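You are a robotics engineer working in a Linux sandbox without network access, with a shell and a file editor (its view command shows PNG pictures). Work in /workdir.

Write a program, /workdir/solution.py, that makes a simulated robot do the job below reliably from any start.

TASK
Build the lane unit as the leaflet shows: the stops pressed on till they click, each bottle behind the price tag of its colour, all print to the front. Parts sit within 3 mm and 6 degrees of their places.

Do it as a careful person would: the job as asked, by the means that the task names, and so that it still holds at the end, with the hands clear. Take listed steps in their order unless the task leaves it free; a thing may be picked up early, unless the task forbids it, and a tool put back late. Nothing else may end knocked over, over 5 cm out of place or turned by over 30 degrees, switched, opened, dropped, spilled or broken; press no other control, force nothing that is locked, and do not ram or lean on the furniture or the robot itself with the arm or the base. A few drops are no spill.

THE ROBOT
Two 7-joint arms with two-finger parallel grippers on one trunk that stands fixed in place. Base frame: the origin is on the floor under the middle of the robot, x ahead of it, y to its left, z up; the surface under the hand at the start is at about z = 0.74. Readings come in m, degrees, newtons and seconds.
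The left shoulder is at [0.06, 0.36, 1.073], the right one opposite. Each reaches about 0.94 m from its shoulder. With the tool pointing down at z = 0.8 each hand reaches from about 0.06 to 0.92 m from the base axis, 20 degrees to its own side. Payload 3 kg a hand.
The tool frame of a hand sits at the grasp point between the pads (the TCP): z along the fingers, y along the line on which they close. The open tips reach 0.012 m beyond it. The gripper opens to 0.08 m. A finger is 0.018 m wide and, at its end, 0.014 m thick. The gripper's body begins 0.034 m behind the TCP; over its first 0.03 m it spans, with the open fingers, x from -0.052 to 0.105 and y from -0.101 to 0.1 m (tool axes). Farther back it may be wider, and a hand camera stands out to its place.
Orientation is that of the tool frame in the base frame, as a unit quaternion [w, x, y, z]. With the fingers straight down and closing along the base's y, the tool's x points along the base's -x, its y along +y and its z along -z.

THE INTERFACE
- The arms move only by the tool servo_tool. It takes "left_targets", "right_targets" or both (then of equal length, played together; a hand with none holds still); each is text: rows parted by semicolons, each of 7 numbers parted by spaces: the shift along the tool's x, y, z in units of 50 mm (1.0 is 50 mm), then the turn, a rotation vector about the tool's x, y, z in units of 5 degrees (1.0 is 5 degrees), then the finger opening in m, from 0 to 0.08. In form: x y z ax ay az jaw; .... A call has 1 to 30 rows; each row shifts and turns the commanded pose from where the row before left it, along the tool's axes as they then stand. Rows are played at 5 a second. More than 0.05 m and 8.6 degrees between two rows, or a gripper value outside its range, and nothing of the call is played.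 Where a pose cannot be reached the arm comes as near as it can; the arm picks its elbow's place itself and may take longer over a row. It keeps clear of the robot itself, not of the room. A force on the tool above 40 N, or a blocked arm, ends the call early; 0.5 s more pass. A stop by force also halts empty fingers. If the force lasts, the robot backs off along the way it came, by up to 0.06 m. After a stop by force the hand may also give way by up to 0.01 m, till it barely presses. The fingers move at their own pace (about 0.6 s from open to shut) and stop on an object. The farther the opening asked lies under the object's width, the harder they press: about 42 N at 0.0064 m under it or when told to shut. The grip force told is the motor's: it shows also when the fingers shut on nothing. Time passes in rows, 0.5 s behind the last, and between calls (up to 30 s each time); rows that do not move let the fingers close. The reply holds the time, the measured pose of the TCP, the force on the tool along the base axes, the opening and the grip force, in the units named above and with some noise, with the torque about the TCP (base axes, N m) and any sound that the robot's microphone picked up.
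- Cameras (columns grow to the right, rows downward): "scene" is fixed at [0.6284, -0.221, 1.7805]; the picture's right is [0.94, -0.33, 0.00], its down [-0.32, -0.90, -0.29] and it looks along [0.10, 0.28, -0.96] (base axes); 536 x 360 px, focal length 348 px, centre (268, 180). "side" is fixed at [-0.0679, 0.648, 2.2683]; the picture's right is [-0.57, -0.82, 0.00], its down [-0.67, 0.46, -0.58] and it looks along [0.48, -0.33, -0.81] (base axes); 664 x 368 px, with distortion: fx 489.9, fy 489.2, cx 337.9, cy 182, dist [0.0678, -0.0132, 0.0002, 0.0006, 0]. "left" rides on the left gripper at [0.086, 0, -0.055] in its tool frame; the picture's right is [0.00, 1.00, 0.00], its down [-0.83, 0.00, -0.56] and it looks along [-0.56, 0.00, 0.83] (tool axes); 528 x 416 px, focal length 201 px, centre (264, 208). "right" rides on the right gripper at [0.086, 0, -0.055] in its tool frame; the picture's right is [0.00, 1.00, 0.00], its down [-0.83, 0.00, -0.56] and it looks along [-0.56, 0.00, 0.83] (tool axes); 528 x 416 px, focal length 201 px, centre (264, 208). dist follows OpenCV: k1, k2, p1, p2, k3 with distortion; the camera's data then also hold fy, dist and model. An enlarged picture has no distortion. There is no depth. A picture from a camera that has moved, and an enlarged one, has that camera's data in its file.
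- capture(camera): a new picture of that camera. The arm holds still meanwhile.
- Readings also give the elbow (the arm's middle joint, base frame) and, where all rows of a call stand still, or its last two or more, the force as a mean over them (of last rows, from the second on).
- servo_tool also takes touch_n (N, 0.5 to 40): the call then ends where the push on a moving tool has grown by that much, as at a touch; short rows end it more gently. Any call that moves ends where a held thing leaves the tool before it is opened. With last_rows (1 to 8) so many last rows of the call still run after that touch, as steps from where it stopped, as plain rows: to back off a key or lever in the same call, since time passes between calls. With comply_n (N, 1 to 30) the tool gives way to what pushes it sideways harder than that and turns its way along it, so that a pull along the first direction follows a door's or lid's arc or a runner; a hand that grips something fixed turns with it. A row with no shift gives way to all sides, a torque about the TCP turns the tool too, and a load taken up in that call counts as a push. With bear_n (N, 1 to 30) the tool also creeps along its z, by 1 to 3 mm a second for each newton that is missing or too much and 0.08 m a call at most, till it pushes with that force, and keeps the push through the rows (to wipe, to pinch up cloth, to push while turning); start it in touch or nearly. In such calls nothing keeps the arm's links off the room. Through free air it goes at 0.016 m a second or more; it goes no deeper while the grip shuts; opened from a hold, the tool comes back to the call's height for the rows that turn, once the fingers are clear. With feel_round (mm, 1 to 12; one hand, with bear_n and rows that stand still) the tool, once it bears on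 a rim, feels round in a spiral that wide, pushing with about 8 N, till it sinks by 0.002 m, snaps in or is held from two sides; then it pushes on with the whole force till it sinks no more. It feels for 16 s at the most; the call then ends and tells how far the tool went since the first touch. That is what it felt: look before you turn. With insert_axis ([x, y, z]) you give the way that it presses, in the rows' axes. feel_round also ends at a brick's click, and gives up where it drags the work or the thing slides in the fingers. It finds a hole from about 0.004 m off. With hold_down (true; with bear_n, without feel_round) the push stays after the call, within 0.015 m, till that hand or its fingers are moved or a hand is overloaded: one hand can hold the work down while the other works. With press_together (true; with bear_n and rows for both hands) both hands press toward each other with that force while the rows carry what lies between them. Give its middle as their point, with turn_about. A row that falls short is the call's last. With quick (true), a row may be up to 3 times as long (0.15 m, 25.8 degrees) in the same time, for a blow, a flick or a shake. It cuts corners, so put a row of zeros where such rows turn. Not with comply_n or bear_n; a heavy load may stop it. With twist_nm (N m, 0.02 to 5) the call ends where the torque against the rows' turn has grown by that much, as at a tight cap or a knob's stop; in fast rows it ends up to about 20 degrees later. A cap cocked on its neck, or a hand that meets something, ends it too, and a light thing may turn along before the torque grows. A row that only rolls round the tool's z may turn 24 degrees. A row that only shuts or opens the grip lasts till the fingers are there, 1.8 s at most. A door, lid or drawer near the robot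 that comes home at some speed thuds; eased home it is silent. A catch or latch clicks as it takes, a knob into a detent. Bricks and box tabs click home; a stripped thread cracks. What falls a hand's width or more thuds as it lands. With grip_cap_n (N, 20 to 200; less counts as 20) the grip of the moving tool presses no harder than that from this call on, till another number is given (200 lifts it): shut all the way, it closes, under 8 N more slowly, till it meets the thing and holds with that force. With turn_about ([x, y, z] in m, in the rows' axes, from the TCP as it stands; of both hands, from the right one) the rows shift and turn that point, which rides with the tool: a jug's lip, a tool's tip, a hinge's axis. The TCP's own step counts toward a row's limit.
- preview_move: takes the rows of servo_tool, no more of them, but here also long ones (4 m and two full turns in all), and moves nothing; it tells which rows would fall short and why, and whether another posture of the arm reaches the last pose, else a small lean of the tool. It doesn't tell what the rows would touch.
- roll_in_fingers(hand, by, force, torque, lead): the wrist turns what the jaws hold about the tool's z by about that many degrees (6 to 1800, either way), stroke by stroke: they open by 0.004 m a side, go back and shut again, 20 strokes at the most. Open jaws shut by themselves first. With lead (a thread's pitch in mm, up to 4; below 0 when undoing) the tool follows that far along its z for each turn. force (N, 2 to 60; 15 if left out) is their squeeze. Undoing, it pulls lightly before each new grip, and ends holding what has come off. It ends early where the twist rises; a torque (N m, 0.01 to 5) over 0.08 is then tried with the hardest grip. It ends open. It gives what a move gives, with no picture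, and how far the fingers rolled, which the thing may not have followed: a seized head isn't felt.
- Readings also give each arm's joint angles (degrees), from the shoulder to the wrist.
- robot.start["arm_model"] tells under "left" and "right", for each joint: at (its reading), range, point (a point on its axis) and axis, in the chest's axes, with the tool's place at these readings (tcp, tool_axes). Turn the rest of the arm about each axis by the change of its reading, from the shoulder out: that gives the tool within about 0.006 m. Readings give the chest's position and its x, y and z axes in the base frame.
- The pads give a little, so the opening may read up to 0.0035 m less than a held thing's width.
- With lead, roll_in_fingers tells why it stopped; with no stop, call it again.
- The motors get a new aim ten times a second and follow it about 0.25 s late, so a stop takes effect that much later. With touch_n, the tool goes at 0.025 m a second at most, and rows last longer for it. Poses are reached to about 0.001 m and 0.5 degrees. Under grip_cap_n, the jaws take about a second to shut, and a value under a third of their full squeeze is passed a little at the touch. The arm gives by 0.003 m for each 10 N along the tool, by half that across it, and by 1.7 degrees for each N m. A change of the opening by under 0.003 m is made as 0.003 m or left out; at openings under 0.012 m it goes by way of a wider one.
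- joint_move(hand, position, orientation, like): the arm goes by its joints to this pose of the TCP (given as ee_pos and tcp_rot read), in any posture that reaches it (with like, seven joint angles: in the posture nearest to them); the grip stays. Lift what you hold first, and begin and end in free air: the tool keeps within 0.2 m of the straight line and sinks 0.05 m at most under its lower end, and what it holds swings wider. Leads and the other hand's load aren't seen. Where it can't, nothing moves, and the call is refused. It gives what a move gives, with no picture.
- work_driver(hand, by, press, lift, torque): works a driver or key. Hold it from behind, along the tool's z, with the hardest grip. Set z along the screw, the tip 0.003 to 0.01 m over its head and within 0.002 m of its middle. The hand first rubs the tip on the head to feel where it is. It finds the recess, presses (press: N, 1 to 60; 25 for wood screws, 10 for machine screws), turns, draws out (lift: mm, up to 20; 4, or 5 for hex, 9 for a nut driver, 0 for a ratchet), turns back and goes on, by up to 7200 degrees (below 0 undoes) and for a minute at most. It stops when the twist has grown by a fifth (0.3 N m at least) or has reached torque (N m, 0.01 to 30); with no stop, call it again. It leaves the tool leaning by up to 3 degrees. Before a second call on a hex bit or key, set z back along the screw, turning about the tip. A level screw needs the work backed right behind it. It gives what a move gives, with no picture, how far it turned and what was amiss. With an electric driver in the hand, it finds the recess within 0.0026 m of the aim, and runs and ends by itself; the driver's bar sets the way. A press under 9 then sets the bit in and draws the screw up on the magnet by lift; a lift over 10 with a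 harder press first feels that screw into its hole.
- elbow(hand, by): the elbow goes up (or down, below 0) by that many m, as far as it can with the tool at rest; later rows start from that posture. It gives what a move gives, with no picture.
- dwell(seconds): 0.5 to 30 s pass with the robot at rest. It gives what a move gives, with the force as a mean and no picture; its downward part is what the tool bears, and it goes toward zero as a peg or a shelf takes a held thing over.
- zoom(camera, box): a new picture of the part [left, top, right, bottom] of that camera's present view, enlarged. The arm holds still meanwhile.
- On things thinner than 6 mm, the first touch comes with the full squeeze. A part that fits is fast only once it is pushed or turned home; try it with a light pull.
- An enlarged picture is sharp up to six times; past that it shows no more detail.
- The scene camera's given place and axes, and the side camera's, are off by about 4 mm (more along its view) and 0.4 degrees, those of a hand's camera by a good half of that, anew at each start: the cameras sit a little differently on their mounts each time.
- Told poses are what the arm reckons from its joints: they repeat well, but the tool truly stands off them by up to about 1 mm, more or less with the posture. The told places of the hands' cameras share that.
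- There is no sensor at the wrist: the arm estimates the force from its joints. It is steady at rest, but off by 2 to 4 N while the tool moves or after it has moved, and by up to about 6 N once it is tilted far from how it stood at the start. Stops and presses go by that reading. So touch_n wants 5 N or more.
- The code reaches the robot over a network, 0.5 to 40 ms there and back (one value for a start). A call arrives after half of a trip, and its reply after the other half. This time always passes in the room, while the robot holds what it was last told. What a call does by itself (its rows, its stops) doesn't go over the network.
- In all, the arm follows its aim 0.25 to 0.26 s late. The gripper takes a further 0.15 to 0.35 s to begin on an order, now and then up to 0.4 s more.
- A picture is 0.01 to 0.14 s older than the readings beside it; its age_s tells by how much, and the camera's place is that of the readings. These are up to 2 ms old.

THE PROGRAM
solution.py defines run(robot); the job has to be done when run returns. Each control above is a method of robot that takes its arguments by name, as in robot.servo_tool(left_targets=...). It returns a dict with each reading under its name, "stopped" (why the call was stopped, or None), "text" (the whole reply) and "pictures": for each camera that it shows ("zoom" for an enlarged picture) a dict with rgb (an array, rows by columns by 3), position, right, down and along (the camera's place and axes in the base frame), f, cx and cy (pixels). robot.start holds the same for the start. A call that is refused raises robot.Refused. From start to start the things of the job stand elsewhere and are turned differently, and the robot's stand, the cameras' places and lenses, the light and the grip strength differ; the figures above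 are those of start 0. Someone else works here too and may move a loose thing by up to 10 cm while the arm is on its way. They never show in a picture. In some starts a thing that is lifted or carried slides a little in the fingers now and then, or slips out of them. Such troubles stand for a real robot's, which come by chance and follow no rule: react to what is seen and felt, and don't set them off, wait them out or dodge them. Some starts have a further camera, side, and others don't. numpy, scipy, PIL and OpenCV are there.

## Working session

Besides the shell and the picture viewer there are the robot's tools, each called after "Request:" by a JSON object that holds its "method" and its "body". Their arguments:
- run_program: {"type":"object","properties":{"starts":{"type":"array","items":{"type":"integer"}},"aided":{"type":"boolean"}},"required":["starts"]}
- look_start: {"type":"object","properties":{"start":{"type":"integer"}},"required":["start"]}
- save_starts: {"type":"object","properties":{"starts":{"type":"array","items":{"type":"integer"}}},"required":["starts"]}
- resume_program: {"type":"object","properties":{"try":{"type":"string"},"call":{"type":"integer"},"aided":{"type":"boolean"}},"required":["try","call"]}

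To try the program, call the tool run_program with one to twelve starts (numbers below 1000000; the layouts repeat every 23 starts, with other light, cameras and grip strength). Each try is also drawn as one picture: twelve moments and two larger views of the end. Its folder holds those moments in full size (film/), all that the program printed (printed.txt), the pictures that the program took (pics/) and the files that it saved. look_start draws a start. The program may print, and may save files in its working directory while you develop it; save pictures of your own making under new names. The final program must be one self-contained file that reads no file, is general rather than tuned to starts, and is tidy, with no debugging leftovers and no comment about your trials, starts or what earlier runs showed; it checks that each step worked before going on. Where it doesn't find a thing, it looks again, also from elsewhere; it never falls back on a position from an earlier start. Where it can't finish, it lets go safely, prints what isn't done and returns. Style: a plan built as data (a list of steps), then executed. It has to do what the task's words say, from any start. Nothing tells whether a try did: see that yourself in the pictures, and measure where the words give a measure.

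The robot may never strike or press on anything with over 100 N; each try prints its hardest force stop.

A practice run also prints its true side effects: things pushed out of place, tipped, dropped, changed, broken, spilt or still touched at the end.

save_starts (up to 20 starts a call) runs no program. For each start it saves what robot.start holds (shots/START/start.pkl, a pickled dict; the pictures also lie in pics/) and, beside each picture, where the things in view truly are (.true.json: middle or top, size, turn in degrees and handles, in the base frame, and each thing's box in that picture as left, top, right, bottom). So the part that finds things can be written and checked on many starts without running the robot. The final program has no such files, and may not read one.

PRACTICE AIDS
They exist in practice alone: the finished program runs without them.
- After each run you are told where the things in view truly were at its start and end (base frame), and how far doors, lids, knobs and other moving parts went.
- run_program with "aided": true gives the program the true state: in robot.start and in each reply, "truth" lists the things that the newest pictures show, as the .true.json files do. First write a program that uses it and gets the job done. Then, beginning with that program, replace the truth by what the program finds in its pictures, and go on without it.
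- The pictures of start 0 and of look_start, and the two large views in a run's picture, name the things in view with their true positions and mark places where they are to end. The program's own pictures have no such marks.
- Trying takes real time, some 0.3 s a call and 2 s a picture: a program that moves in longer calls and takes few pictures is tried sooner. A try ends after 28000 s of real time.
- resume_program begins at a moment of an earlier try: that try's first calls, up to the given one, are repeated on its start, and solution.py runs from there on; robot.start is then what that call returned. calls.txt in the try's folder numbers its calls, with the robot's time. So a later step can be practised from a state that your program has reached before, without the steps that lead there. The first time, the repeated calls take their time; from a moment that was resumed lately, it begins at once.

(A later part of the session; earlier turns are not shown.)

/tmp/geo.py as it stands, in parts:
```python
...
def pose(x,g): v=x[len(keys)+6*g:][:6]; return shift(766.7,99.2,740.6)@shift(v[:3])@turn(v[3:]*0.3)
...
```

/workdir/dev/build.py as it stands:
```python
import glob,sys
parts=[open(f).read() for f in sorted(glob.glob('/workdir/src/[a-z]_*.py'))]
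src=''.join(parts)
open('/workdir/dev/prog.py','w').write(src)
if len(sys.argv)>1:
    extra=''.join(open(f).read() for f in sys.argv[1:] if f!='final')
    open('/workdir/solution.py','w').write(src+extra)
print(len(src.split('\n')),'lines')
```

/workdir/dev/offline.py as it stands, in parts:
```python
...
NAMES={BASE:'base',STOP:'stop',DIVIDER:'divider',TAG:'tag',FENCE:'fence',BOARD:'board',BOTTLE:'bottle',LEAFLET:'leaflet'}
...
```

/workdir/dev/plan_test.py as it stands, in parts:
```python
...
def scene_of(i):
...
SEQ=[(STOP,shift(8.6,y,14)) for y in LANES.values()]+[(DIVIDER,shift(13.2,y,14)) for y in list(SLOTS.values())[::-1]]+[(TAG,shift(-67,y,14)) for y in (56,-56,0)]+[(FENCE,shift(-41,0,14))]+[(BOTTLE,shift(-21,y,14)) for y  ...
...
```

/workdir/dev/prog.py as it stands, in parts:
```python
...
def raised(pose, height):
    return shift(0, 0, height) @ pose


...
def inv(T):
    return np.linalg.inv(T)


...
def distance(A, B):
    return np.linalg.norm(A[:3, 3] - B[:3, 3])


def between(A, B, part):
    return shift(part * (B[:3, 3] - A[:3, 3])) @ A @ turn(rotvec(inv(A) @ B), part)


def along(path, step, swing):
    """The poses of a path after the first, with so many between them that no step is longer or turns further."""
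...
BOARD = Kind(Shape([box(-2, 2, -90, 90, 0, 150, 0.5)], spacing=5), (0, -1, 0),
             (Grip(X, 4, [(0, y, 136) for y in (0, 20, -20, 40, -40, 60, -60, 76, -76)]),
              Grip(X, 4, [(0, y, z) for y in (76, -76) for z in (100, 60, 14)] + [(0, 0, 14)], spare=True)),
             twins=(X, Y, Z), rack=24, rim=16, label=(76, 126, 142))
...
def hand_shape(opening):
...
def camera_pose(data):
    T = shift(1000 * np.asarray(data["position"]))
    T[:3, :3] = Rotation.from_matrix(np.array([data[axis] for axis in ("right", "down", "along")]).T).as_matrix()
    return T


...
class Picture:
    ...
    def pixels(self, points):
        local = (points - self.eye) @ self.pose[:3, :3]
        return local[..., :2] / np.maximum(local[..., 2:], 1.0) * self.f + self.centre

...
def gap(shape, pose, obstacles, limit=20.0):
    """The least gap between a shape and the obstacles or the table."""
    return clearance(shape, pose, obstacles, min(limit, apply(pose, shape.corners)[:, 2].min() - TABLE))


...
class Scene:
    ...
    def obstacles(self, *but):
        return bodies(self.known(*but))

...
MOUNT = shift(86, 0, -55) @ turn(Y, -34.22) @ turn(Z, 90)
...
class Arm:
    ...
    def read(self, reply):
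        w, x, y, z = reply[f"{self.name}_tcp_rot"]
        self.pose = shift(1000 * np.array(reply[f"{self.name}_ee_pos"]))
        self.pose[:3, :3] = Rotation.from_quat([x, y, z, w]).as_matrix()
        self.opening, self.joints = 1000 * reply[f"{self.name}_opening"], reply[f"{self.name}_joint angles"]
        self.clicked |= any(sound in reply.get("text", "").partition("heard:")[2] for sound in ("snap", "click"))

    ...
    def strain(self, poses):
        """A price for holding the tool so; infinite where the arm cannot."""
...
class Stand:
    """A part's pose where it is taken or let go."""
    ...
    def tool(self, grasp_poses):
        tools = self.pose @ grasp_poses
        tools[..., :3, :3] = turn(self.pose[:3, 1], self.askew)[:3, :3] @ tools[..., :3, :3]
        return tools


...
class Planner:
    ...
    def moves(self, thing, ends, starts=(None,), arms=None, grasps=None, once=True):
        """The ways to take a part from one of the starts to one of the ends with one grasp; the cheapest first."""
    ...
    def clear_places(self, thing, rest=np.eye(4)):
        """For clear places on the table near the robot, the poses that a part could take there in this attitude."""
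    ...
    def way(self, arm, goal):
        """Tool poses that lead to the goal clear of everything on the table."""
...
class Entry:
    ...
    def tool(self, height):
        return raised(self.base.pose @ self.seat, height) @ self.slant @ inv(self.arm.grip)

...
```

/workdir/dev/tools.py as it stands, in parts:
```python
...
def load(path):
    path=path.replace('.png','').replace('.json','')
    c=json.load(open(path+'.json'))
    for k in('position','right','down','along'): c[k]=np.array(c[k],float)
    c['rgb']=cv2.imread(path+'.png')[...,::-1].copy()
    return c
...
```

View /tmp/seq.png

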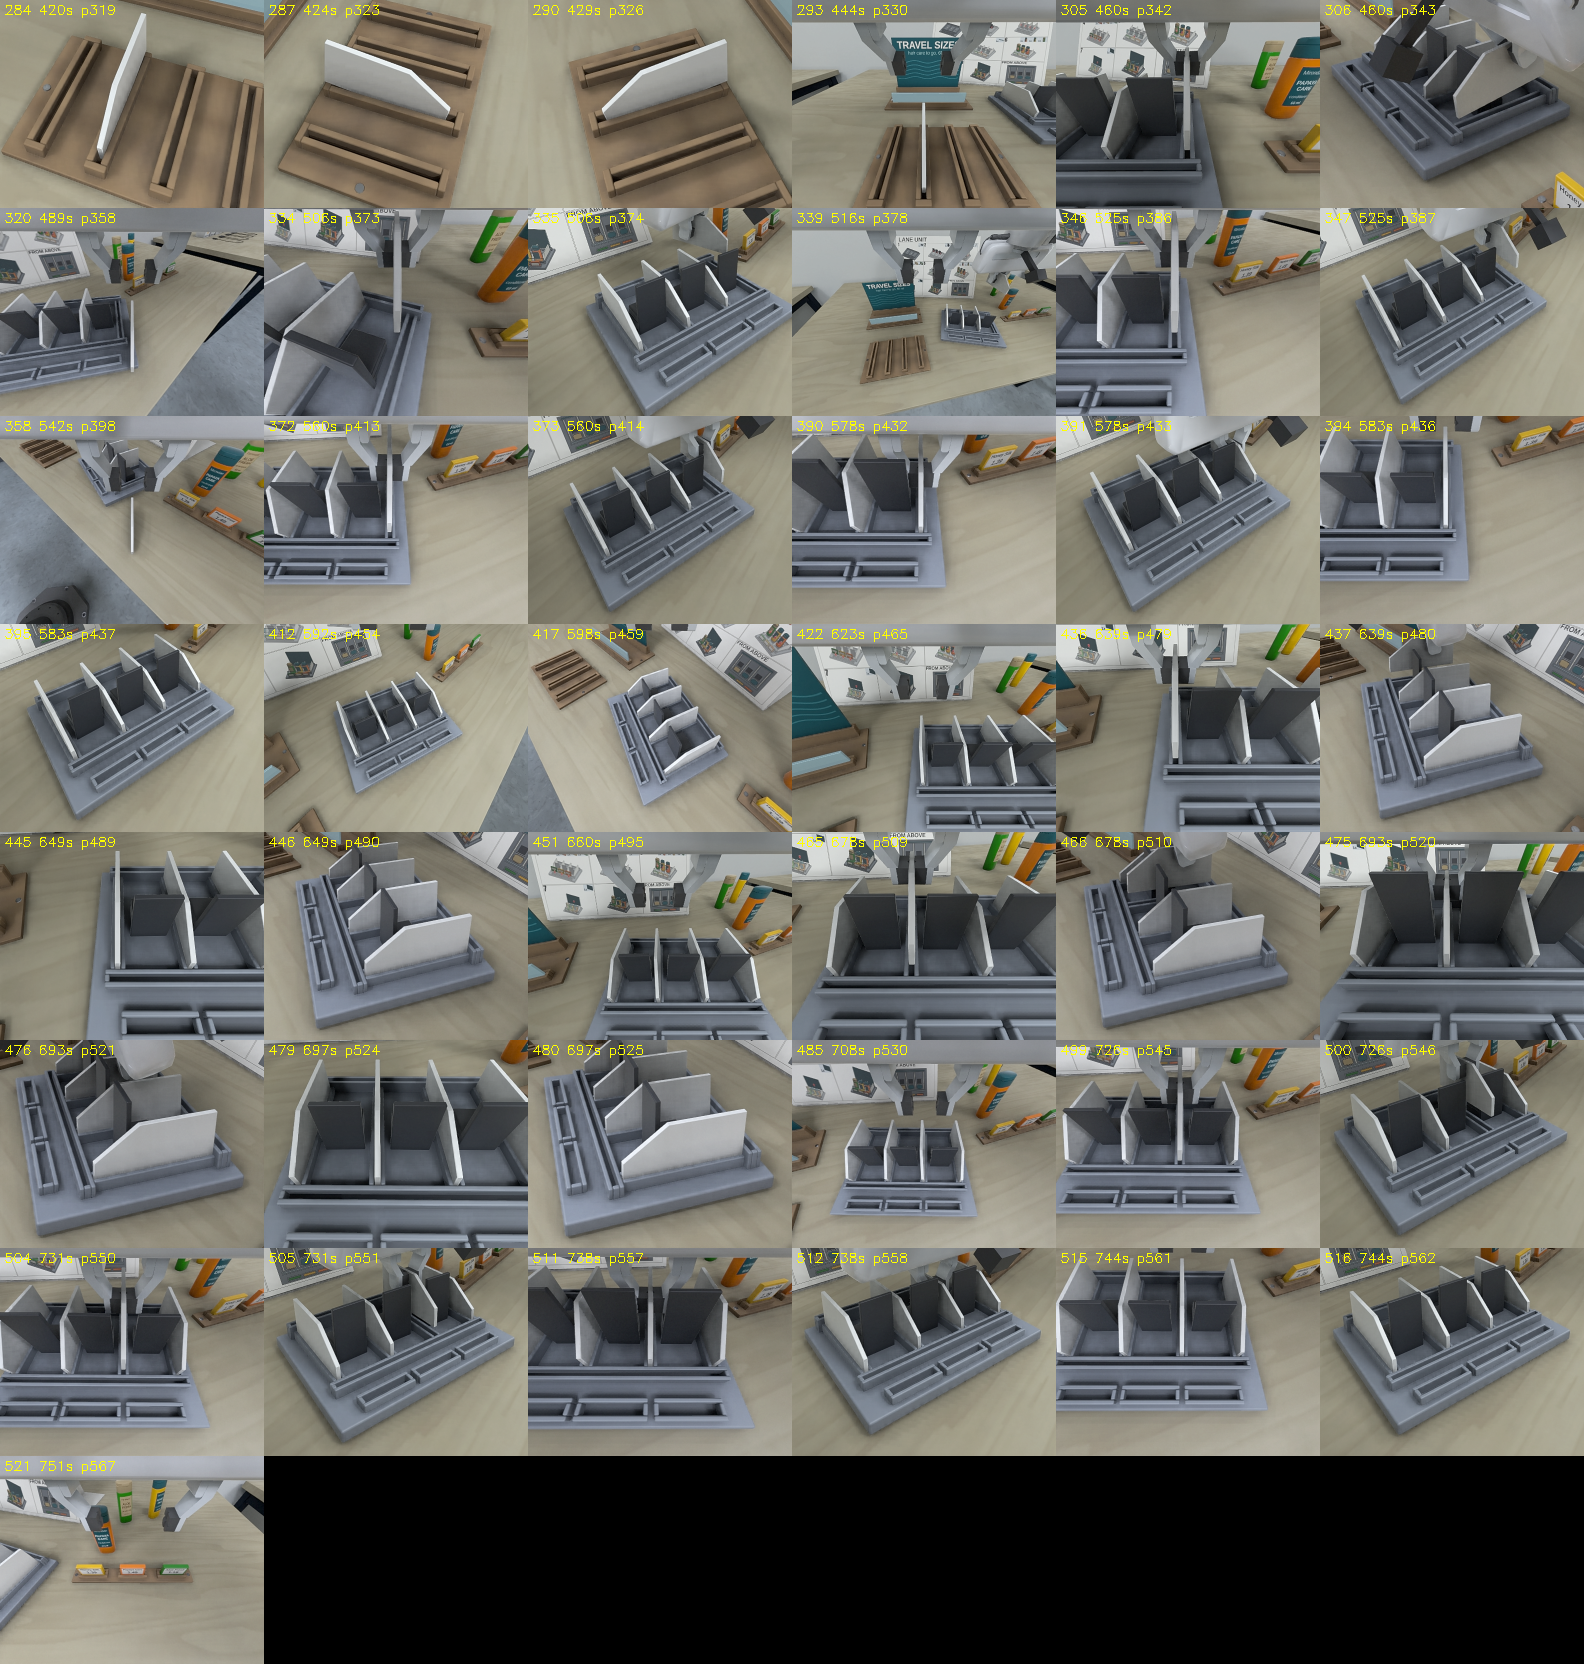

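```bash
cd /workdir && sed -n '293,335p' runs/043_start176/calls.txt | awk '{printf "%s:%s:%s ", $1,$2,substr($4,1,4)}'; echo; cat > /tmp/ov.py <<'E'
import sys,json,glob
sys.path.insert(0,'/workdir/dev')
from prog import *
d='runs/043_start176/pics/'
ims=[]
for n in (343,358,374):
    f=glob.glob(d+f'{n}_*.png')[0]; J=json.load(open(f[:-4]+'.json')); J['rgb']=cv2.imread(f)[...,::-1]
    C=camera_pose(J); p=Picture(J,C); tool=C@inv(MOUNT)
    print(n,np.round(tool[:3,3],1),np.round(tool[:3,2],2))
    im=np.ascontiguousarray((255*(J['rgb'][...,::-1]/255)**.75).astype(np.uint8))
    q=np.array([[765+a*79,b*105,754] for a,b in((-1,-1),(-1,1),(1,1),(1,-1))],float)
    cv2.polylines(im,[p.pixels(q).astype(np.int32)],True,(255,0,255),1,cv2.LINE_AA)
    ims.append(im[::-1,::-1])
cv2.imwrite('/tmp/ov.png',np.hstack([cv2.resize(i,(528,416)) for i in ims]))
f=glob.glob(d+'342_*.json')[0]; J=json.load(open(f)); tool=camera_pose(J)@inv(MOUNT); print(342,np.round(tool[:3,3],1),np.round(tool[:3,2],2))
E
python3 /tmp/ov.py; grep -n "def " src/f_plan.py | tr -s ' ' | cut -c1-60 | tr '\n' ';'; echo; sed -n '/def aloft/,/def lookout/p' src/f_plan.py | head -90
```

```text
293:443.6:capt 294:444.9:serv 295:447.2:serv 296:448.2:serv 297:448.9:serv 298:449.6:serv 299:450.8:serv 300:452.9:serv 301:453.8:prev 302:457.3:serv 303:459.0:serv 304:460.1:dwel 305:460.1:zoom 306:460.2:zoom 307:462.9:serv 308:464.9:prev 309:467.8:serv 310:469.5:serv 311:470.6:serv 312:472.4:serv 313:472.7:prev 314:477.6:serv 315:477.7:prev 316:480.7:serv 317:484.4:join 318:484.6:prev 319:488.6:serv 320:488.6:capt 321:490.0:serv 322:492.4:serv 323:493.1:serv 324:493.9:serv 325:494.6:serv 326:495.7:serv 327:497.6:serv 328:498.5:prev 329:500.4:serv 330:500.6:prev 331:503.5:serv 332:505.2:serv 333:506.3:dwel 334:506.3:zoom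 335:506.4:zoom 
343 [ 608.4 -285.4 1002.3] [ 0.33  0.47 -0.82]
358 [629.7 -87.8 868.7] [ 0.14 -0.11 -0.98]
374 [643.6 136.  968.5] [ 0.33 -0.47 -0.82]
342 [789.7 -83.8 822.3] [ 0.42 -0.   -0.91]
17:def grasps_of(kind):;29:def approach(tool):;44: def tool(self, grasp_poses):;60: def __lt__(self, other):;64:def hands_part(kind, first, second, least):;75: def __init__(self, scene, arms):;80: def room(self, thing, stand, grasp):;100: def grounded(self, arm, tools):;106: def moves(self, thing, ends, starts=(None,), arms=None,;134: def source(self, thing):;154: def direct(self, thing, goal, source=None):;160: def clear_places(self, thing, rest=np.eye(4)):;173: def by_table(self, thing, goal, source, bound):;187: def by_hand(self, thing, ends, source, bound=np.inf, ke;204: def meeting(self, thing, give, take):;225: def anywhere(self, thing, source):;239: def brink(self, thing):;249: def drag_ends(self, thing):;270: def drag(self, thing):;290: def route(self, thing, goal):;310: def aloft(arm, pose, height):;316: def leeway(self, arm, pose, obstacles):;328: def courses(arm, goal):;332: def upright(part):;344: def skim(self, arm, course, floor, clear):;356: def hazard(self, arm, path):;361: def way(self, arm, goal):;368: def clear(pose):;381: def post(self, arm, target, tool, opening):;396: def lookout(self, target, azimuth):;
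    def aloft(arm, pose, height):
        """The pose at another height, drawn in as far as the arm's reach demands."""
        pose = raised(pose, height - pose[2, 3])
        poses = np.array([shift(k * unit((arm.shoulder - pose[:3, 3]) * [1, 1, 0])) @ pose for k in range(0, 200, 2)])
        return poses[np.argmax(arm.stretch(poses) < REACH)]

    def leeway(self, arm, pose, obstacles):
        """How clear hand, wrist and load are of the obstacles, and how far the load is from the table's edge."""
        wrist = arm.wrist(pose)
        least = gap(hand_shape(max(arm.jaw, round(arm.opening))), pose, obstacles)
        least = min(least, *(shape.nearest(apply(inv(at), wrist[None]), 80) - 60 for shape, at in obstacles))
        if not arm.load:
            return np.array([least, 15])
        held = pose @ arm.grip
        return np.array([gap(arm.load.shape, held, obstacles, least + 10) - 10,
                         self.scene.margin(apply(held, arm.load.shape.middle)) - 25])

    @staticmethod
    def courses(arm, goal):
        """Groups of courses to the goal, the better first: straight or swerving, then by way of an upright tool."""
        start, across = arm.pose, unit(np.cross(Z, (goal - arm.pose)[:3, 3]))

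        def upright(part):
            where = between(start, goal, part)[:3, 3]
            twist = np.interp(part, (0, 1), [arm.wrist_angles(end)[2] for end in (start, goal)])
            heading = np.degrees(np.arctan2(*(where - arm.shoulder)[1::-1]))
            return shift(where) @ turn(Z, heading + arm.side * twist) @ DOWN

        swerves = [[shift(swerve * across) @ between(start, goal, part) for part in (0.15, 0.85)]
                   for swerve in (-70, 70, -140, 140) if arm.load and distance(start, goal) > 100]
        for group in ([[], *swerves], [[upright(0.5)]], [[shift(-90 * X) @ upright(0.5)]],
                      [[upright(part) for part in (0.1, 0.5, 0.9)]]):
            yield [[start, *along([start, *via, goal], 38, 15)] for via in group]

    def skim(self, arm, course, floor, clear):
        """A path along the course that is as low as it can be, with slopes over what is in the way."""
        heights = []
        for pose in course:
            levels = floor + np.arange(0, 300, 15)
            heights.append(next((level for level in levels if clear(self.aloft(arm, pose, level))), None))
            if heights[-1] is None:
                return None
        steps = np.abs(np.subtract.outer(*[np.arange(len(course))] * 2))
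        heights = np.max(heights - 30 * np.maximum(steps - 1, 0), axis=1)
        return [*(self.aloft(arm, pose, height) for pose, height in zip(course, heights)), course[-1]]

    def hazard(self, arm, path):
        """A price for carrying the load along a path: high up, or near the table's edge."""
        corners = [apply(pose @ arm.grip, arm.load.shape.corners) for pose in path] if arm.load else ()
        return sum((c[:, 2].min() - TABLE) * (1 + (90 / max(self.scene.margin(c.mean(0)), 20)) ** 2) for c in corners)

    def way(self, arm, goal):
        """Tool poses that lead to the goal clear of everything on the table."""
        start, obstacles = arm.pose, self.scene.obstacles(arm.load) + [arm.other.hand]
        if clearance(hand_shape(arm.jaw), goal, [arm.other.hand], 30) < (5 if arm.other.load else 30):
            raise Blocked("the other hand is in the way")
        tight = [(self.leeway(arm, end, obstacles) - 1, end) for end in (start, goal)]

        def clear(pose):
            needs = [least + [max(0, np.linalg.norm((pose - end)[:2, 3]) - 30) / 10, -5] for least, end in tight]
            return (arm.stretch(pose) < REACH + 4
                    and np.all(self.leeway(arm, pose, obstacles) >= np.min([(15, 15), *needs], axis=0)))

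        low, high = sorted([start[2, 3], goal[2, 3]])
        for group, floor in product(self.courses(arm, goal), (low if arm.load else high, high + 60, high + 150)):
            paths = filter(None, (self.skim(arm, course, floor, clear) for course in group))
            for path in sorted(paths, key=lambda path: self.hazard(arm, path)):
                if all(map(clear, along([start, *path], 15, 8))) and arm.can_follow(path):
                    return path
        raise Blocked(f"the {arm.name} hand has no clear way")

    def post(self, arm, target, tool, opening):
        """A pose from which an arm watches the other one at work on the target, well clear of it."""
        working = [(hand_shape(opening), raised(tool, height)) for height in (0, 60, 120)]
        obstacles = working + self.scene.obstacles(arm.other.load)
        best = (-np.inf, arm.aside)
        for azimuth, reach, elevation in product((55, 40, 70, 25), (380, 450, 520), (40, 30)):
            pose = viewing(target, -arm.side * azimuth, elevation, reach)
            least = gap(hand_shape(80), pose, obstacles, 70)
            if arm.strain(pose) < np.inf and least > 40:
                eye = apply(inv(tool), apply(pose, MOUNT[:3, 3]))
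                hidden = hand_shape(opening).hides(eye, apply(inv(tool), target + grid(40, 20))).any(axis=1).mean()
                merit = least - abs(azimuth - 55) / 2 - reach / 10 + elevation / 2 - 60 * hidden
                best = max(best, (merit, pose), key=lambda item: item[0])
        return best[1]

    def lookout(self, target, azimuth):
```

View /tmp/ov.png

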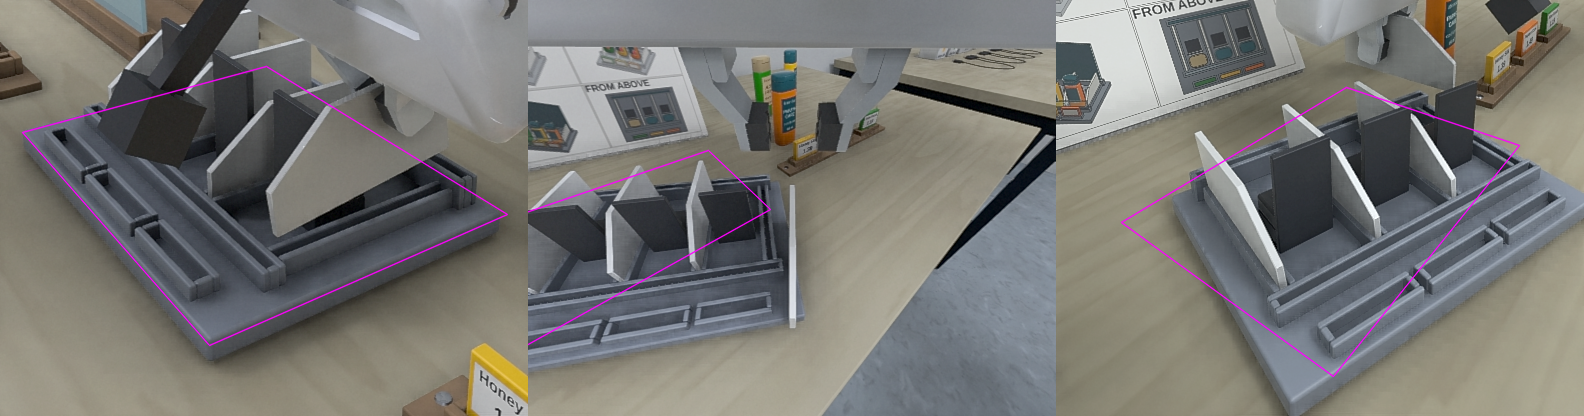

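```bash
cd /workdir && cat > solution.py <<'E'
def run(robot):
    s = robot.start
    print({k: s.get(k) for k in ("time", "stopped", "left_ee_pos", "left_tcp_rot", "left_ft_force", "left_opening")})
    print([l for l in s["text"].split("\n") if "heard" in l or "stop" in l or "short" in l])
    for cam in ("right", "scene"):
        t = robot.capture(camera=cam)["truth"]
        for x in (t.get("things", []) if isinstance(t, dict) else t):
            if any(w in x["name"] for w in ("divider", "base")) and cam == "right" or "base" in x["name"]:
                print(cam, x["name"], x["centre"], x.get("yaw"), x.get("tilt"))
E
```

```text
(no output)
```

Request:
{"method": "resume_program", "body": {"try": "043_start176", "call": 307, "aided": true}}

```text
start 176: the program ran to its end; ended at 463 s after 2 calls; force stops 0; side effects: lu divider1 is still touched; picture: runs/044_start176/film.png
truly, at the start (base frame, m): lane divider middle [0.665, 0.337, 0.77], turned -90.0 degrees; lane divider middle [0.665, 0.292, 0.77], turned -90.0 degrees; lane divider middle [0.665, 0.247, 0.77], turned -90.0 degrees; lane divider middle [0.665, 0.202, 0.77], turned -90.0 degrees; front fence middle [0.802, 0.28, 0.764], turned -90.0 degrees; back board middle [0.868, 0.28, 0.821], turned -90.0 degrees; price tag middle [0.745, -0.36, 0.763], turned -90.0 degrees; small shampoo bottle middle [0.931, -0.266, 0.791], turned -69.0 degrees; price tag middle [0.745, -0.21, 0.763], turned -90.0 degrees; small conditioner bottle middle [0.955, -0.354, 0.791], turned -52.0 degrees; price tag middle [0.745, -0.285, 0.763], turned -90.0 degrees; small conditioner bottle middle [0.814, -0.226, 0.791], turned -85.0 degrees; lane stop middle [0.616, -0.161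, 0.77], turned -94.0 degrees; lane stop middle [0.679, -0.225, 0.77], turned -63.0 degrees; lane stop middle [0.598, -0.241, 0.755], turned -148.0 degrees; lane unit base middle [0.765, 0.0, 0.755], turned -90.0 degrees
truly, at the end (base frame, m): lane divider middle [0.778, 0.083, 0.778], turned -90.0 degrees; lane divider middle [0.775, -0.084, 0.822], turned -90.0 degrees; lane divider middle [0.778, 0.028, 0.778], turned -90.0 degrees; lane divider middle [0.778, -0.028, 0.778], turned -90.0 degrees; front fence middle [0.802, 0.28, 0.764], turned -90.0 degrees; back board middle [0.868, 0.28, 0.821], turned -90.0 degrees; price tag middle [0.745, -0.36, 0.763], turned -90.0 degrees; small shampoo bottle middle [0.931, -0.266, 0.791], turned -69.0 degrees; price tag middle [0.745, -0.21, 0.763], turned -90.0 degrees; small conditioner bottle middle [0.955, -0.354, 0.791], turned -52.0 degrees; price tag middle [0.745, -0.285, 0.763], turned -90.0 degrees; small conditioner bottle middle [0.814, -0.226, 0.791], turned -85.0 degrees; lane stop middle [0.774, 0.0, 0.784], turned -90.0 degrees; lane stop middle [0.774, -0.056, 0.784], turned -90.0 degrees; lane stop middle [0.774, 0.056, 0.784], turned -89.0 degrees; lane unit base middle [0.765, 0.0, 0.755], turned -90.0 degrees
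{'time': 462.9, 'stopped': None, 'left_ee_pos': [0.7905, -0.0838, 0.8414], 'left_tcp_rot': [0.216, 0.001, 0.976, -0.001], 'left_ft_force': [-0.9, 1.7, -2.9], 'left_opening': 0.004}
[]
right lane divider [0.778, 0.083, 0.778] -90.0 0
right lane divider [0.775, -0.084, 0.822] -90.0 8
right lane divider [0.778, 0.028, 0.778] -90.0 0
right lane divider [0.778, -0.028, 0.778] -90.0 0
right lane unit base [0.765, 0.0, 0.755] -90.0 0
scene lane unit base [0.765, 0.0, 0.755] -90.0 0
```

Request:
{"method": "resume_program", "body": {"try": "043_start176", "call": 309, "aided": true}}

```text
start 176: the program ran to its end; ended at 468 s after 2 calls; force stops 0; side effects: lu divider1 is still touched; picture: runs/045_start176/film.png
truly, at the start (base frame, m): lane divider middle [0.665, 0.337, 0.77], turned -90.0 degrees; lane divider middle [0.665, 0.292, 0.77], turned -90.0 degrees; lane divider middle [0.665, 0.247, 0.77], turned -90.0 degrees; lane divider middle [0.665, 0.202, 0.77], turned -90.0 degrees; front fence middle [0.802, 0.28, 0.764], turned -90.0 degrees; back board middle [0.868, 0.28, 0.821], turned -90.0 degrees; price tag middle [0.745, -0.36, 0.763], turned -90.0 degrees; small shampoo bottle middle [0.931, -0.266, 0.791], turned -69.0 degrees; price tag middle [0.745, -0.21, 0.763], turned -90.0 degrees; small conditioner bottle middle [0.955, -0.354, 0.791], turned -52.0 degrees; price tag middle [0.745, -0.285, 0.763], turned -90.0 degrees; small conditioner bottle middle [0.814, -0.226, 0.791], turned -85.0 degrees; lane stop middle [0.616, -0.161, 0.77], turned -94.0 degrees; lane stop middle [0.679, -0.225, 0.77], turned -63.0 degrees; lane stop middle [0.598, -0.241, 0.755], turned -148.0 degrees; lane unit base middle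 [0.765, 0.0, 0.755], turned -90.0 degrees
truly, at the end (base frame, m): lane divider middle [0.758, 0.055, 0.778], turned -120.0 degrees; lane divider middle [0.62, -0.081, 0.793], turned -130.0 degrees; lane divider middle [0.73, 0.006, 0.778], turned -120.0 degrees; lane divider middle [0.701, -0.043, 0.778], turned -120.0 degrees; front fence middle [0.802, 0.28, 0.764], turned -90.0 degrees; back board middle [0.868, 0.28, 0.821], turned -90.0 degrees; price tag middle [0.745, -0.36, 0.763], turned -90.0 degrees; small shampoo bottle middle [0.931, -0.266, 0.791], turned -69.0 degrees; price tag middle [0.745, -0.21, 0.763], turned -90.0 degrees; small conditioner bottle middle [0.955, -0.354, 0.791], turned -52.0 degrees; price tag middle [0.745, -0.285, 0.763], turned -90.0 degrees; small conditioner bottle middle [0.814, -0.226, 0.791], turned -85.0 degrees; lane stop middle [0.712, -0.016, 0.784], turned -121.0 degrees; lane stop middle [0.683, -0.064, 0.784], turned -120.0 degrees; lane stop middle [0.74, 0.033, 0.784], turned -119.0 degrees; lane unit base middle [0.704, -0.011, 0.755], turned -120.0 degrees
{'time': 467.8, 'stopped': None, 'left_ee_pos': [0.6339, -0.0923, 0.8102], 'left_tcp_rot': [0.142, 0.336, 0.93, -0.049], 'left_ft_force': [-0.6, 0.0, -0.1], 'left_opening': 0.004}
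[]
right lane divider [0.758, 0.054, 0.778] -120.0 0
right lane divider [0.62, -0.081, 0.793] -130.0 0
right lane divider [0.73, 0.006, 0.778] -120.0 1
right lane divider [0.701, -0.042, 0.778] -120.0 0
right lane unit base [0.704, -0.011, 0.755] -120.0 0
scene lane unit base [0.704, -0.011, 0.755] -120.0 0
```

```bash
cd /workdir && cp solution.py dev/probe.py && cp dev/final_v2.py solution.py
```

```text
(no output)
```

```bash
cd /workdir && sed -n 1,32p dev/plan_test.py | cut -c1-220; grep -n -A9 "^def gap" src/a_geom.py | cut -d- -f2-; grep "===== right divider" runs/037_start73/log.txt runs/037_start77/log.txt; grep -n "leeway" src/*.py | cut -c1-60; head -c 1500 dev/drops_stop.py
```

```text
import sys; sys.path.insert(0,'/workdir/dev')
from offline import *
import glob
class R: pass
def scene_of(i):
    th={}
    for f in glob.glob(f'/workdir/shots/{i}/pics/*.true.json'):
        for t in json.load(open(f))['things']: th[(t['name'],tuple(t['centre']))]=t
    r=R(); r.start=pickle.load(open(f'/workdir/shots/{i}/start.pkl','rb'))
    S=Scene(); S.top=np.array([[540.,-550],[1200,650]])
    free=[S.base]+S.parts
    for t in th.values():
        k=[k for k,n in NAMES.items() if n in t['name'] or (n=='base' and 'unit base' in t['name'])]
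        if not k: continue
        p=next(p for p in free if p.kind is k[0]); free.remove(p)
        p.sunk=p.kind.rack; p.faced=True
        p.pose=on_table(p.shape,shift(np.array(t['centre'])*1000)@turn(Z,t['yaw']+90)@(turn(Y,-90) if t['tilt'] else np.eye(4))@shift(-p.shape.middle),6*bool(p.sunk))
    by=next((p.pose[1,3]-280 for p in S.parts if p.kind in(BOARD,FENCE) and p.pose is not None),None)
    if S.base.pose is None: S.base.pose=shift(765,by,740)
    by=S.base.pose[1,3]
    for k,xy in ((BOARD,[(868,280)]),(FENCE,[(802,280)]),(DIVIDER,[(665,202+45*j) for j in range(4)]),(TAG,[(745,-360),(745,-285),(745,-210)])):
        for p,(x,y) in zip([p for p in S.parts if p.kind is k],xy): p.pose,p.sunk,p.faced=shift(x,by+y,746),k.rack,True
    S.note_racks()
    arms=[Arm(r,'left'),Arm(r,'right')]; arms[0].other,arms[1].other=arms[::-1]
    return S,arms
SEQ=[(STOP,shift(8.6,y,14)) for y in LANES.values()]+[(DIVIDER,shift(13.2,y,14)) for y in list(SLOTS.values())[::-1]]+[(TAG,shift(-67,y,14)) for y in (56,-56,0)]+[(FENCE,shift(-41,0,14))]+[(BOTTLE,shift(-21,y,14)) for y 
def desc(m):
    if m is None: return 'NONE'
    g=m.grasp.pose; q=lambda S:'-' if S is None else f"lean{np.degrees(np.arccos(min(1,-S.tool(g)[2,2]))):.0f} r{m.arm.stretch(S.tool(g)):.0f} q{f_(m.arm.wrist_angles(S.tool(g)),0)}"+(f' askew{S.askew}' if S.askew else '
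    return f"{m.arm.name[0]} {m.price:.0f} {f_(g[:3,3],0)} w{m.grasp.width} {q(m.start)} -> {q(m.end)} "+('final' if m.final else f'PASS {f_(m.passed.pose[:3,3],0)} w{m.passed.width}' if m.passed else 'via')
DROP=[None]
def play(P,t,seat,verbose):
runs/037_start73/log.txt:[212] ===== right divider 978s
runs/037_start77/log.txt:[193] ===== right divider 924s
src/f_plan.py:316:    def leeway(self, arm, pose, obstacles)
src/f_plan.py:366:        tight = [(self.leeway(arm, end, ob
src/f_plan.py:371:                    and np.all(self.leeway

_RATE={None:0.0}
def _tk2(s,thing,move,seat):
    if _RNG[0] is None: _RNG[0]=np.random.default_rng(int(abs(thing.pose[0,3])*1000))
    if thing not in _DROPPED:
        _DROPPED.add(thing); _ARMED[0]=_RNG[0].choice([1,1,0.9,0.75])
_wrap(Cell,'build_in',None,_tk2)
_mp2=make_plan
def make_plan():
    _PLAN[0]=_mp2()[:3]; return _PLAN[0]
def _hp(s,stop,pics):
    out=[]
    for y in LANES.values():
        top=apply(s.base.pose,[(10.6,y,22.5)]); out.append([round(float(p.sample(p.mask('white'),top)[0]),1) for p in pics if p.shows(top,[t for t in s.known(s.base) if t.kind is not STOP]).all()])
    log('posts',out)
_wrap(Scene,'hides_post',None,_hp)
```

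```bash
cd /workdir && cat > /tmp/wayfuzz.py <<'E'
import sys,time; sys.path.insert(0,'/workdir/dev')
src=open('/workdir/dev/plan_test.py').read().split('DROP=[None]')[0]; exec(src)
LIFT=float(sys.argv[2]); i=int(sys.argv[1])
Arm.can_follow=lambda s,p:True
S,arms=scene_of(i); P=Planner(S,arms); rng=np.random.default_rng(i)
for a in arms: a.pose=a.aside
def worst(arm,path,start):
    ps=[start,*along([start,*path],40,8)]; ob=S.obstacles(arm.load)
    mids=[between(a,b,.5) for a,b in zip(ps,ps[1:])]
    cut=[start]+[q for k in range(1,len(ps)-1) for q in (mids[k-1],between(ps[k],between(mids[k-1],mids[k],.5),.6))]+[ps[-1]]
    fine=list(along(cut,5,3))
    return min(gap(hand_shape(round(arm.opening)),p,ob,30) for p in fine),min(gap(arm.load.shape,p@arm.grip,ob,30) for p in fine)
for kind,seat in SEQ:
    t=next(p for p in S.parts if p.kind is kind and p.seat is None and p.pose is not None)
    goal=Stand(S.base.pose@seat,(20,12) if kind is BOARD else (8,5)); t.sunk=0; home=t.pose
    ms=[m for m,_ in zip(P.moves(t,[goal]),range(12))]
    for m in [ms[k] for k in rng.choice(len(ms),2)] if ms else []:
        arm=m.arm; arm.load,arm.grip,arm.width,arm.opening,arm.jaw=t,inv(m.grasp.pose),m.grasp.width,m.grasp.width,0
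        start=raised(goal.pose,max(kind.rim+30,LIFT))@m.grasp.pose; t.pose=start@arm.grip
        ends=P.clear_places(t)
        ends=[e for e in ends if arm.strain(raised(e.pose,30)@m.grasp.pose)<np.inf]
        ends.sort(key=lambda e:distance(e.pose,goal.pose)+rng.uniform(0,100))
        ends=[e for e,_ in zip((e for e in ends if gap(hand_shape(arm.width),e.pose@m.grasp.pose,S.obstacles(t),9)>5),range(3))]
        for e in ends:
            away=raised(e.pose,30)@m.grasp.pose
            for nm,a,b in (('out',start,away),('in',away,raised(goal.pose,kind.rim+35)@m.grasp.pose)):
                arm.pose=a
                try: print(NAMES[kind],nm,*np.round(worst(arm,P.way(arm,b),a),1))
                except Blocked: print(NAMES[kind],nm,'nan nan')
        arm.load=None; arm.pose=arm.aside
    t.pose,t.seat=goal.pose,seat
E
cat > /tmp/wsum.py <<'E'
import sys,glob,collections,numpy as np
R=collections.defaultdict(list)
for f in glob.glob(sys.argv[1]):
    for l in open(f):
        w=l.split()
        try: R[w[0],w[1]].append([float(w[2]),float(w[3])])
        except Exception: print(l.rstrip()[:150])
for k,v in sorted(R.items()):
    v=np.array(v); print(*k,len(v),'blocked',int(np.isnan(v[:,0]).sum()),'hand min',np.nanmin(v[:,0]),'<3:',int((v[:,0]<3).sum()),'load min',np.nanmin(v[:,1]),'<3:',int((v[:,1]<3).sum()))
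E
nproc; python3 dev/build.py >/dev/null; export OMP_NUM_THREADS=1; for i in 0 1 2 6; do timeout 550 python3 /tmp/wayfuzz.py $i 0 > /tmp/w_old_$i.txt 2>&1 & done; wait; python3 /tmp/wsum.py '/tmp/w_old_*.txt' | tail -30
```

```text
2
Traceback (most recent call last):
  File "/tmp/wayfuzz.py", line 21, in <module>
    ends=[e for e in ends if arm.strain(raised(e.pose,30)@m.grasp.pose)<np.inf]
                                               ^^^^^^
AttributeError: 'list' object has no attribute 'pose'
Traceback (most recent call last):
  File "/tmp/wayfuzz.py", line 21, in <module>
    ends=[e for e in ends if arm.strain(raised(e.pose,30)@m.grasp.pose)<np.inf]
                                               ^^^^^^
AttributeError: 'list' object has no attribute 'pose'
Traceback (most recent call last):
  File "/tmp/wayfuzz.py", line 21, in <module>
    ends=[e for e in ends if arm.strain(raised(e.pose,30)@m.grasp.pose)<np.inf]
                                               ^^^^^^
AttributeError: 'list' object has no attribute 'pose'
Traceback (most recent call last):
  File "/tmp/wayfuzz.py", line 21, in <module>
    ends=[e for e in ends if arm.strain(raised(e.pose,30)@m.grasp.pose)<np.inf]
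                                               ^^^^^^
AttributeError: 'list' object has no attribute 'pose'Traceback (most recent call last):
  File "/tmp/wsum.py", line 9, in <module>
    v=np.array(v); print(*k,len(v),'blocked',int(np.isnan(v[:,0]).sum()),'hand min',np.nanmin(v[:,0]),'<3:',int((v[:,0]<3).sum()),'load min',np.nanmin(v[:,1]),'<3:',int((v[:,1]<3).sum()))
                                                          ~^^^^^
IndexError: too many indices for array: array is 1-dimensional, but 2 were indexed
```

```bash
cd /workdir && sed -n 160,171p src/f_plan.py; sed -i 's/ends=P.clear_places(t)/ends=[e for g,_ in zip(P.clear_places(t),range(8)) for e in g]/' /tmp/wayfuzz.py; export OMP_NUM_THREADS=1; for i in 1 2; do timeout 550 python3 /tmp/wayfuzz.py $i 0 > /tmp/w_old_$i.txt 2>&1 & done; wait; rm -f /tmp/w_old_0.txt /tmp/w_old_6.txt; python3 /tmp/wsum.py '/tmp/w_old_*.txt' 2>&1 | tail -14 | cut -c1-150
```

```text
    def clear_places(self, thing, rest=np.eye(4)):
        """For clear places on the table near the robot, the poses that a part could take there in this attitude."""
        others, shape = self.scene.obstacles(thing), thing.shape
        spots = grid(400, 40) + [620, 0, TABLE]
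        prices = np.linalg.norm(spots - thing.middle, axis=1) + 2 * np.abs(spots[:, 0] - 620)
        for spot in spots[np.argsort(prices)[:150]]:
            poses = [on_table(shape, shift(spot) @ turn(Z, yaw) @ rest @ shift(-shape.middle))
                     for yaw in range(-180, 180, 20)]
            poses = [pose for pose in poses if self.scene.margin(apply(pose, shape.corners)).min() > 35
                     and clearance(shape, pose, others, 26) > 25]
            if poses:
                yield poses
  File "/tmp/wayfuzz.py", line 21, in <module>
    ends=[e for e in ends if arm.strain(raised(e.pose,30)@m.grasp.pose)<np.inf]
                                               ^^^^^^
AttributeError: 'numpy.ndarray' object has no attribute 'pose'
Traceback (most recent call last):
  File "/tmp/wayfuzz.py", line 21, in <module>
    ends=[e for e in ends if arm.strain(raised(e.pose,30)@m.grasp.pose)<np.inf]
                                               ^^^^^^
AttributeError: 'numpy.ndarray' object has no attribute 'pose'
Traceback (most recent call last):
  File "/tmp/wsum.py", line 9, in <module>
    v=np.array(v); print(*k,len(v),'blocked',int(np.isnan(v[:,0]).sum()),'hand min',np.nanmin(v[:,0]),'<3:',int((v[:,0]<3).sum()),'load min',np.nanmin
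                                                          ~^^^^^
IndexError: too many indices for array: array is 1-dimensional, but 2 were indexed
```

```bash
cd /workdir && sed -i 's/\be\.pose/e/g' /tmp/wayfuzz.py; export OMP_NUM_THREADS=1; time (for i in 1 2; do timeout 550 python3 /tmp/wayfuzz.py $i 0 > /tmp/w_old_$i.txt 2>&1 & done; wait); python3 /tmp/wsum.py '/tmp/w_old_*.txt' 2>&1 | tail -14 | cut -c1-150
```

```text
board in 12 blocked 0 hand min 30.0 <3: 0 load min 4.3 <3: 0
board out 12 blocked 0 hand min 30.0 <3: 0 load min 4.3 <3: 0
bottle in 36 blocked 0 hand min 24.7 <3: 0 load min 14.4 <3: 0
bottle out 36 blocked 0 hand min 24.7 <3: 0 load min 15.1 <3: 0
divider in 48 blocked 0 hand min 0.5 <3: 5 load min 7.5 <3: 0
divider out 48 blocked 0 hand min 0.0 <3: 8 load min 8.0 <3: 0
fence in 12 blocked 0 hand min 17.9 <3: 0 load min 15.1 <3: 0
fence out 12 blocked 0 hand min 13.8 <3: 0 load min 14.5 <3: 0
stop in 36 blocked 0 hand min 12.9 <3: 0 load min 22.0 <3: 0
stop out 36 blocked 0 hand min 12.9 <3: 0 load min 22.0 <3: 0
tag in 36 blocked 0 hand min 10.6 <3: 0 load min 11.4 <3: 0
tag out 36 blocked 0 hand min 10.6 <3: 0 load min 11.4 <3: 0
real	2m53.891s
user	5m41.813s
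sys	0m0.161s
```

```bash
cd /workdir && python3 - <<'E'
p='src/f_plan.py'; s=open(p).read()
def sub(a,b):
    global s
    assert s.count(a)==1,a
    s=s.replace(a,b)
sub('''        """How clear hand, wrist and load are of the obstacles, and how far the load is from the table's edge."""''',
    '''        """How clear the hand is of the obstacles, alone and with its load, and how far that is from the edge."""''')
sub('return np.array([least, 15])','return np.array([least, least, 15])')
sub('''        return np.array([gap(arm.load.shape, held, obstacles, least + 10) - 10,''',
    '''        return np.array([least, gap(arm.load.shape, held, obstacles, least + 10) - 10,''')
sub('''            needs = [least + [max(0, np.linalg.norm((pose - end)[:2, 3]) - 30) / 10, -5] for least, end in tight]
''','''            needs = [least + np.repeat([max(0, np.linalg.norm((pose - end)[:2, 3]) - 30) / 10, -5], (2, 1))
                     for least, end in tight]
''')
open(p,'w').write(s)
E
python3 dev/build.py; awk 'length>120' dev/prog.py | wc -l; export OMP_NUM_THREADS=1; for i in 1 2; do timeout 550 python3 /tmp/wayfuzz.py $i 0 > /tmp/w_new_$i.txt 2>&1 & done; wait; python3 /tmp/wsum.py '/tmp/w_new_*.txt' 2>&1 | tail -14 | cut -c1-150
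```

```text
2170 lines
0
    and np.all(self.leeway(arm, pose, obstacles) >= np.min([(15, 15), *needs], axis=0)))
                                                    ~~~~~~^^^^^^^^^^^^^^^^^^^^^^^^^^^^
    return _wrapreduction(a, np.minimum, 'min', axis, None, out,
                          keepdims=keepdims, initial=initial, where=where)
    return ufunc.reduce(obj, axis, dtype, out, **passkwargs)
           ~~~~~~~~~~~~^^^^^^^^^^^^^^^^^^^^^^^^^^^^^^^^^^^^^
ValueError: setting an array element with a sequence. The requested array has an inhomogeneous shape after 1 dimensions. The detected shape was (3,) +
Traceback (most recent call last):
  File "/tmp/wsum.py", line 9, in <module>
    v=np.array(v); print(*k,len(v),'blocked',int(np.isnan(v[:,0]).sum()),'hand min',np.nanmin(v[:,0]),'<3:',int((v[:,0]<3).sum()),'load min',np.nanmin
                                                          ~^^^^^
IndexError: too many indices for array: array is 1-dimensional, but 2 were indexed
```

```bash
cd /workdir && sed -i 's/np.min(\[(15, 15), \*needs\]/np.min([(15, 15, 15), *needs]/' src/f_plan.py && python3 dev/build.py; export OMP_NUM_THREADS=1; for i in 1 2; do timeout 550 python3 /tmp/wayfuzz.py $i 0 > /tmp/w_new_$i.txt 2>&1 & done; wait; python3 /tmp/wsum.py '/tmp/w_new_*.txt' 2>&1 | tail -14 | cut -c1-150; cmp solution.py dev/final_v2.py && echo "solution.py still v2"
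```

```text
2170 lines
board in 12 blocked 0 hand min 30.0 <3: 0 load min 4.3 <3: 0
board out 12 blocked 0 hand min 30.0 <3: 0 load min 4.3 <3: 0
bottle in 36 blocked 0 hand min 24.7 <3: 0 load min 14.4 <3: 0
bottle out 36 blocked 0 hand min 24.7 <3: 0 load min 15.1 <3: 0
divider in 48 blocked 0 hand min 6.4 <3: 0 load min 7.5 <3: 0
divider out 48 blocked 0 hand min 2.1 <3: 5 load min 8.0 <3: 0
fence in 12 blocked 0 hand min 17.9 <3: 0 load min 15.1 <3: 0
fence out 12 blocked 0 hand min 16.7 <3: 0 load min 15.0 <3: 0
stop in 36 blocked 0 hand min 12.9 <3: 0 load min 22.0 <3: 0
stop out 36 blocked 0 hand min 12.9 <3: 0 load min 22.0 <3: 0
tag in 36 blocked 0 hand min 15.6 <3: 0 load min 11.4 <3: 0
tag out 36 blocked 0 hand min 15.6 <3: 0 load min 11.4 <3: 0
solution.py still v2
```

```bash
cd /workdir && python3 - <<'E'
s=open('/tmp/wayfuzz.py').read()
s=s.replace("*np.round(worst(arm,P.way(arm,b),a),1))","*np.round(worst(arm,P.way(arm,b),a),1),'ends',[round(float(gap(hand_shape(arm.width),x,S.obstacles(t),30)),1) for x in (a,b)],m.grasp.pose[:3,3].round())")
open('/tmp/wayfuzz.py','w').write(s)
E
export OMP_NUM_THREADS=1; for i in 1 2; do timeout 280 python3 /tmp/wayfuzz.py $i 85 > /tmp/w_lift_$i.txt 2>&1 & done; wait; python3 /tmp/wsum.py '/tmp/w_lift_*.txt' 2>&1 | grep out | cut -c1-150; for i in 1 2; do timeout 130 python3 -u /tmp/wayfuzz.py $i 0 > /tmp/w_dbg_$i.txt 2>&1 & done; wait; cat /tmp/w_dbg_* | awk '$3<9' | sort -k3 -n | head -8; echo; cat /tmp/w_lift_* | awk '$3<12' | sort -k3 -n | head -6
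```

```text
board out 12 blocked 0 hand min 30.0 <3: 0 load min 28.2 <3: 0
bottle out 36 blocked 0 hand min 18.9 <3: 0 load min 15.2 <3: 0
divider out 48 blocked 0 hand min 15.4 <3: 0 load min 19.8 <3: 0
fence out 12 blocked 0 hand min 30.0 <3: 0 load min 25.5 <3: 0
stop out 36 blocked 0 hand min 12.9 <3: 0 load min 25.0 <3: 0
tag out 36 blocked 0 hand min 23.4 <3: 0 load min 26.1 <3: 0
divider out 2.1 9.0 ends [2.1, 30.0] [-33.   0.  26.]
divider out 2.1 9.0 ends [2.1, 30.0] [-33.   0.  26.]
divider out 2.1 9.0 ends [2.1, 30.0] [-33.   0.  26.]
divider out 2.1 9.0 ends [2.1, 30.0] [-33.   0.  26.]
divider out 2.1 9.0 ends [2.1, 30.0] [-33.   0.  26.]
divider out 5.1 8.9 ends [2.1, 30.0] [-33.   0.  26.]
divider in 6.4 8.9 ends [30.0, 6.4] [-33.   0.  26.]
divider in 6.4 9.0 ends [30.0, 6.4] [-33.   0.  26.]

divider in 6.4 8.9 ends [30.0, 6.4] [-33.   0.  26.]
divider in 6.4 9.0 ends [30.0, 6.4] [-33.   0.  26.]
divider in 6.4 9.0 ends [30.0, 6.4] [-33.   0.  26.]
divider in 6.4 9.0 ends [30.0, 6.4] [-33.   0.  26.]
divider in 6.4 9.0 ends [30.0, 6.4] [-33.   0.  26.]
divider in 6.4 9.0 ends [30.0, 6.4] [-33.   0.  26.]
```

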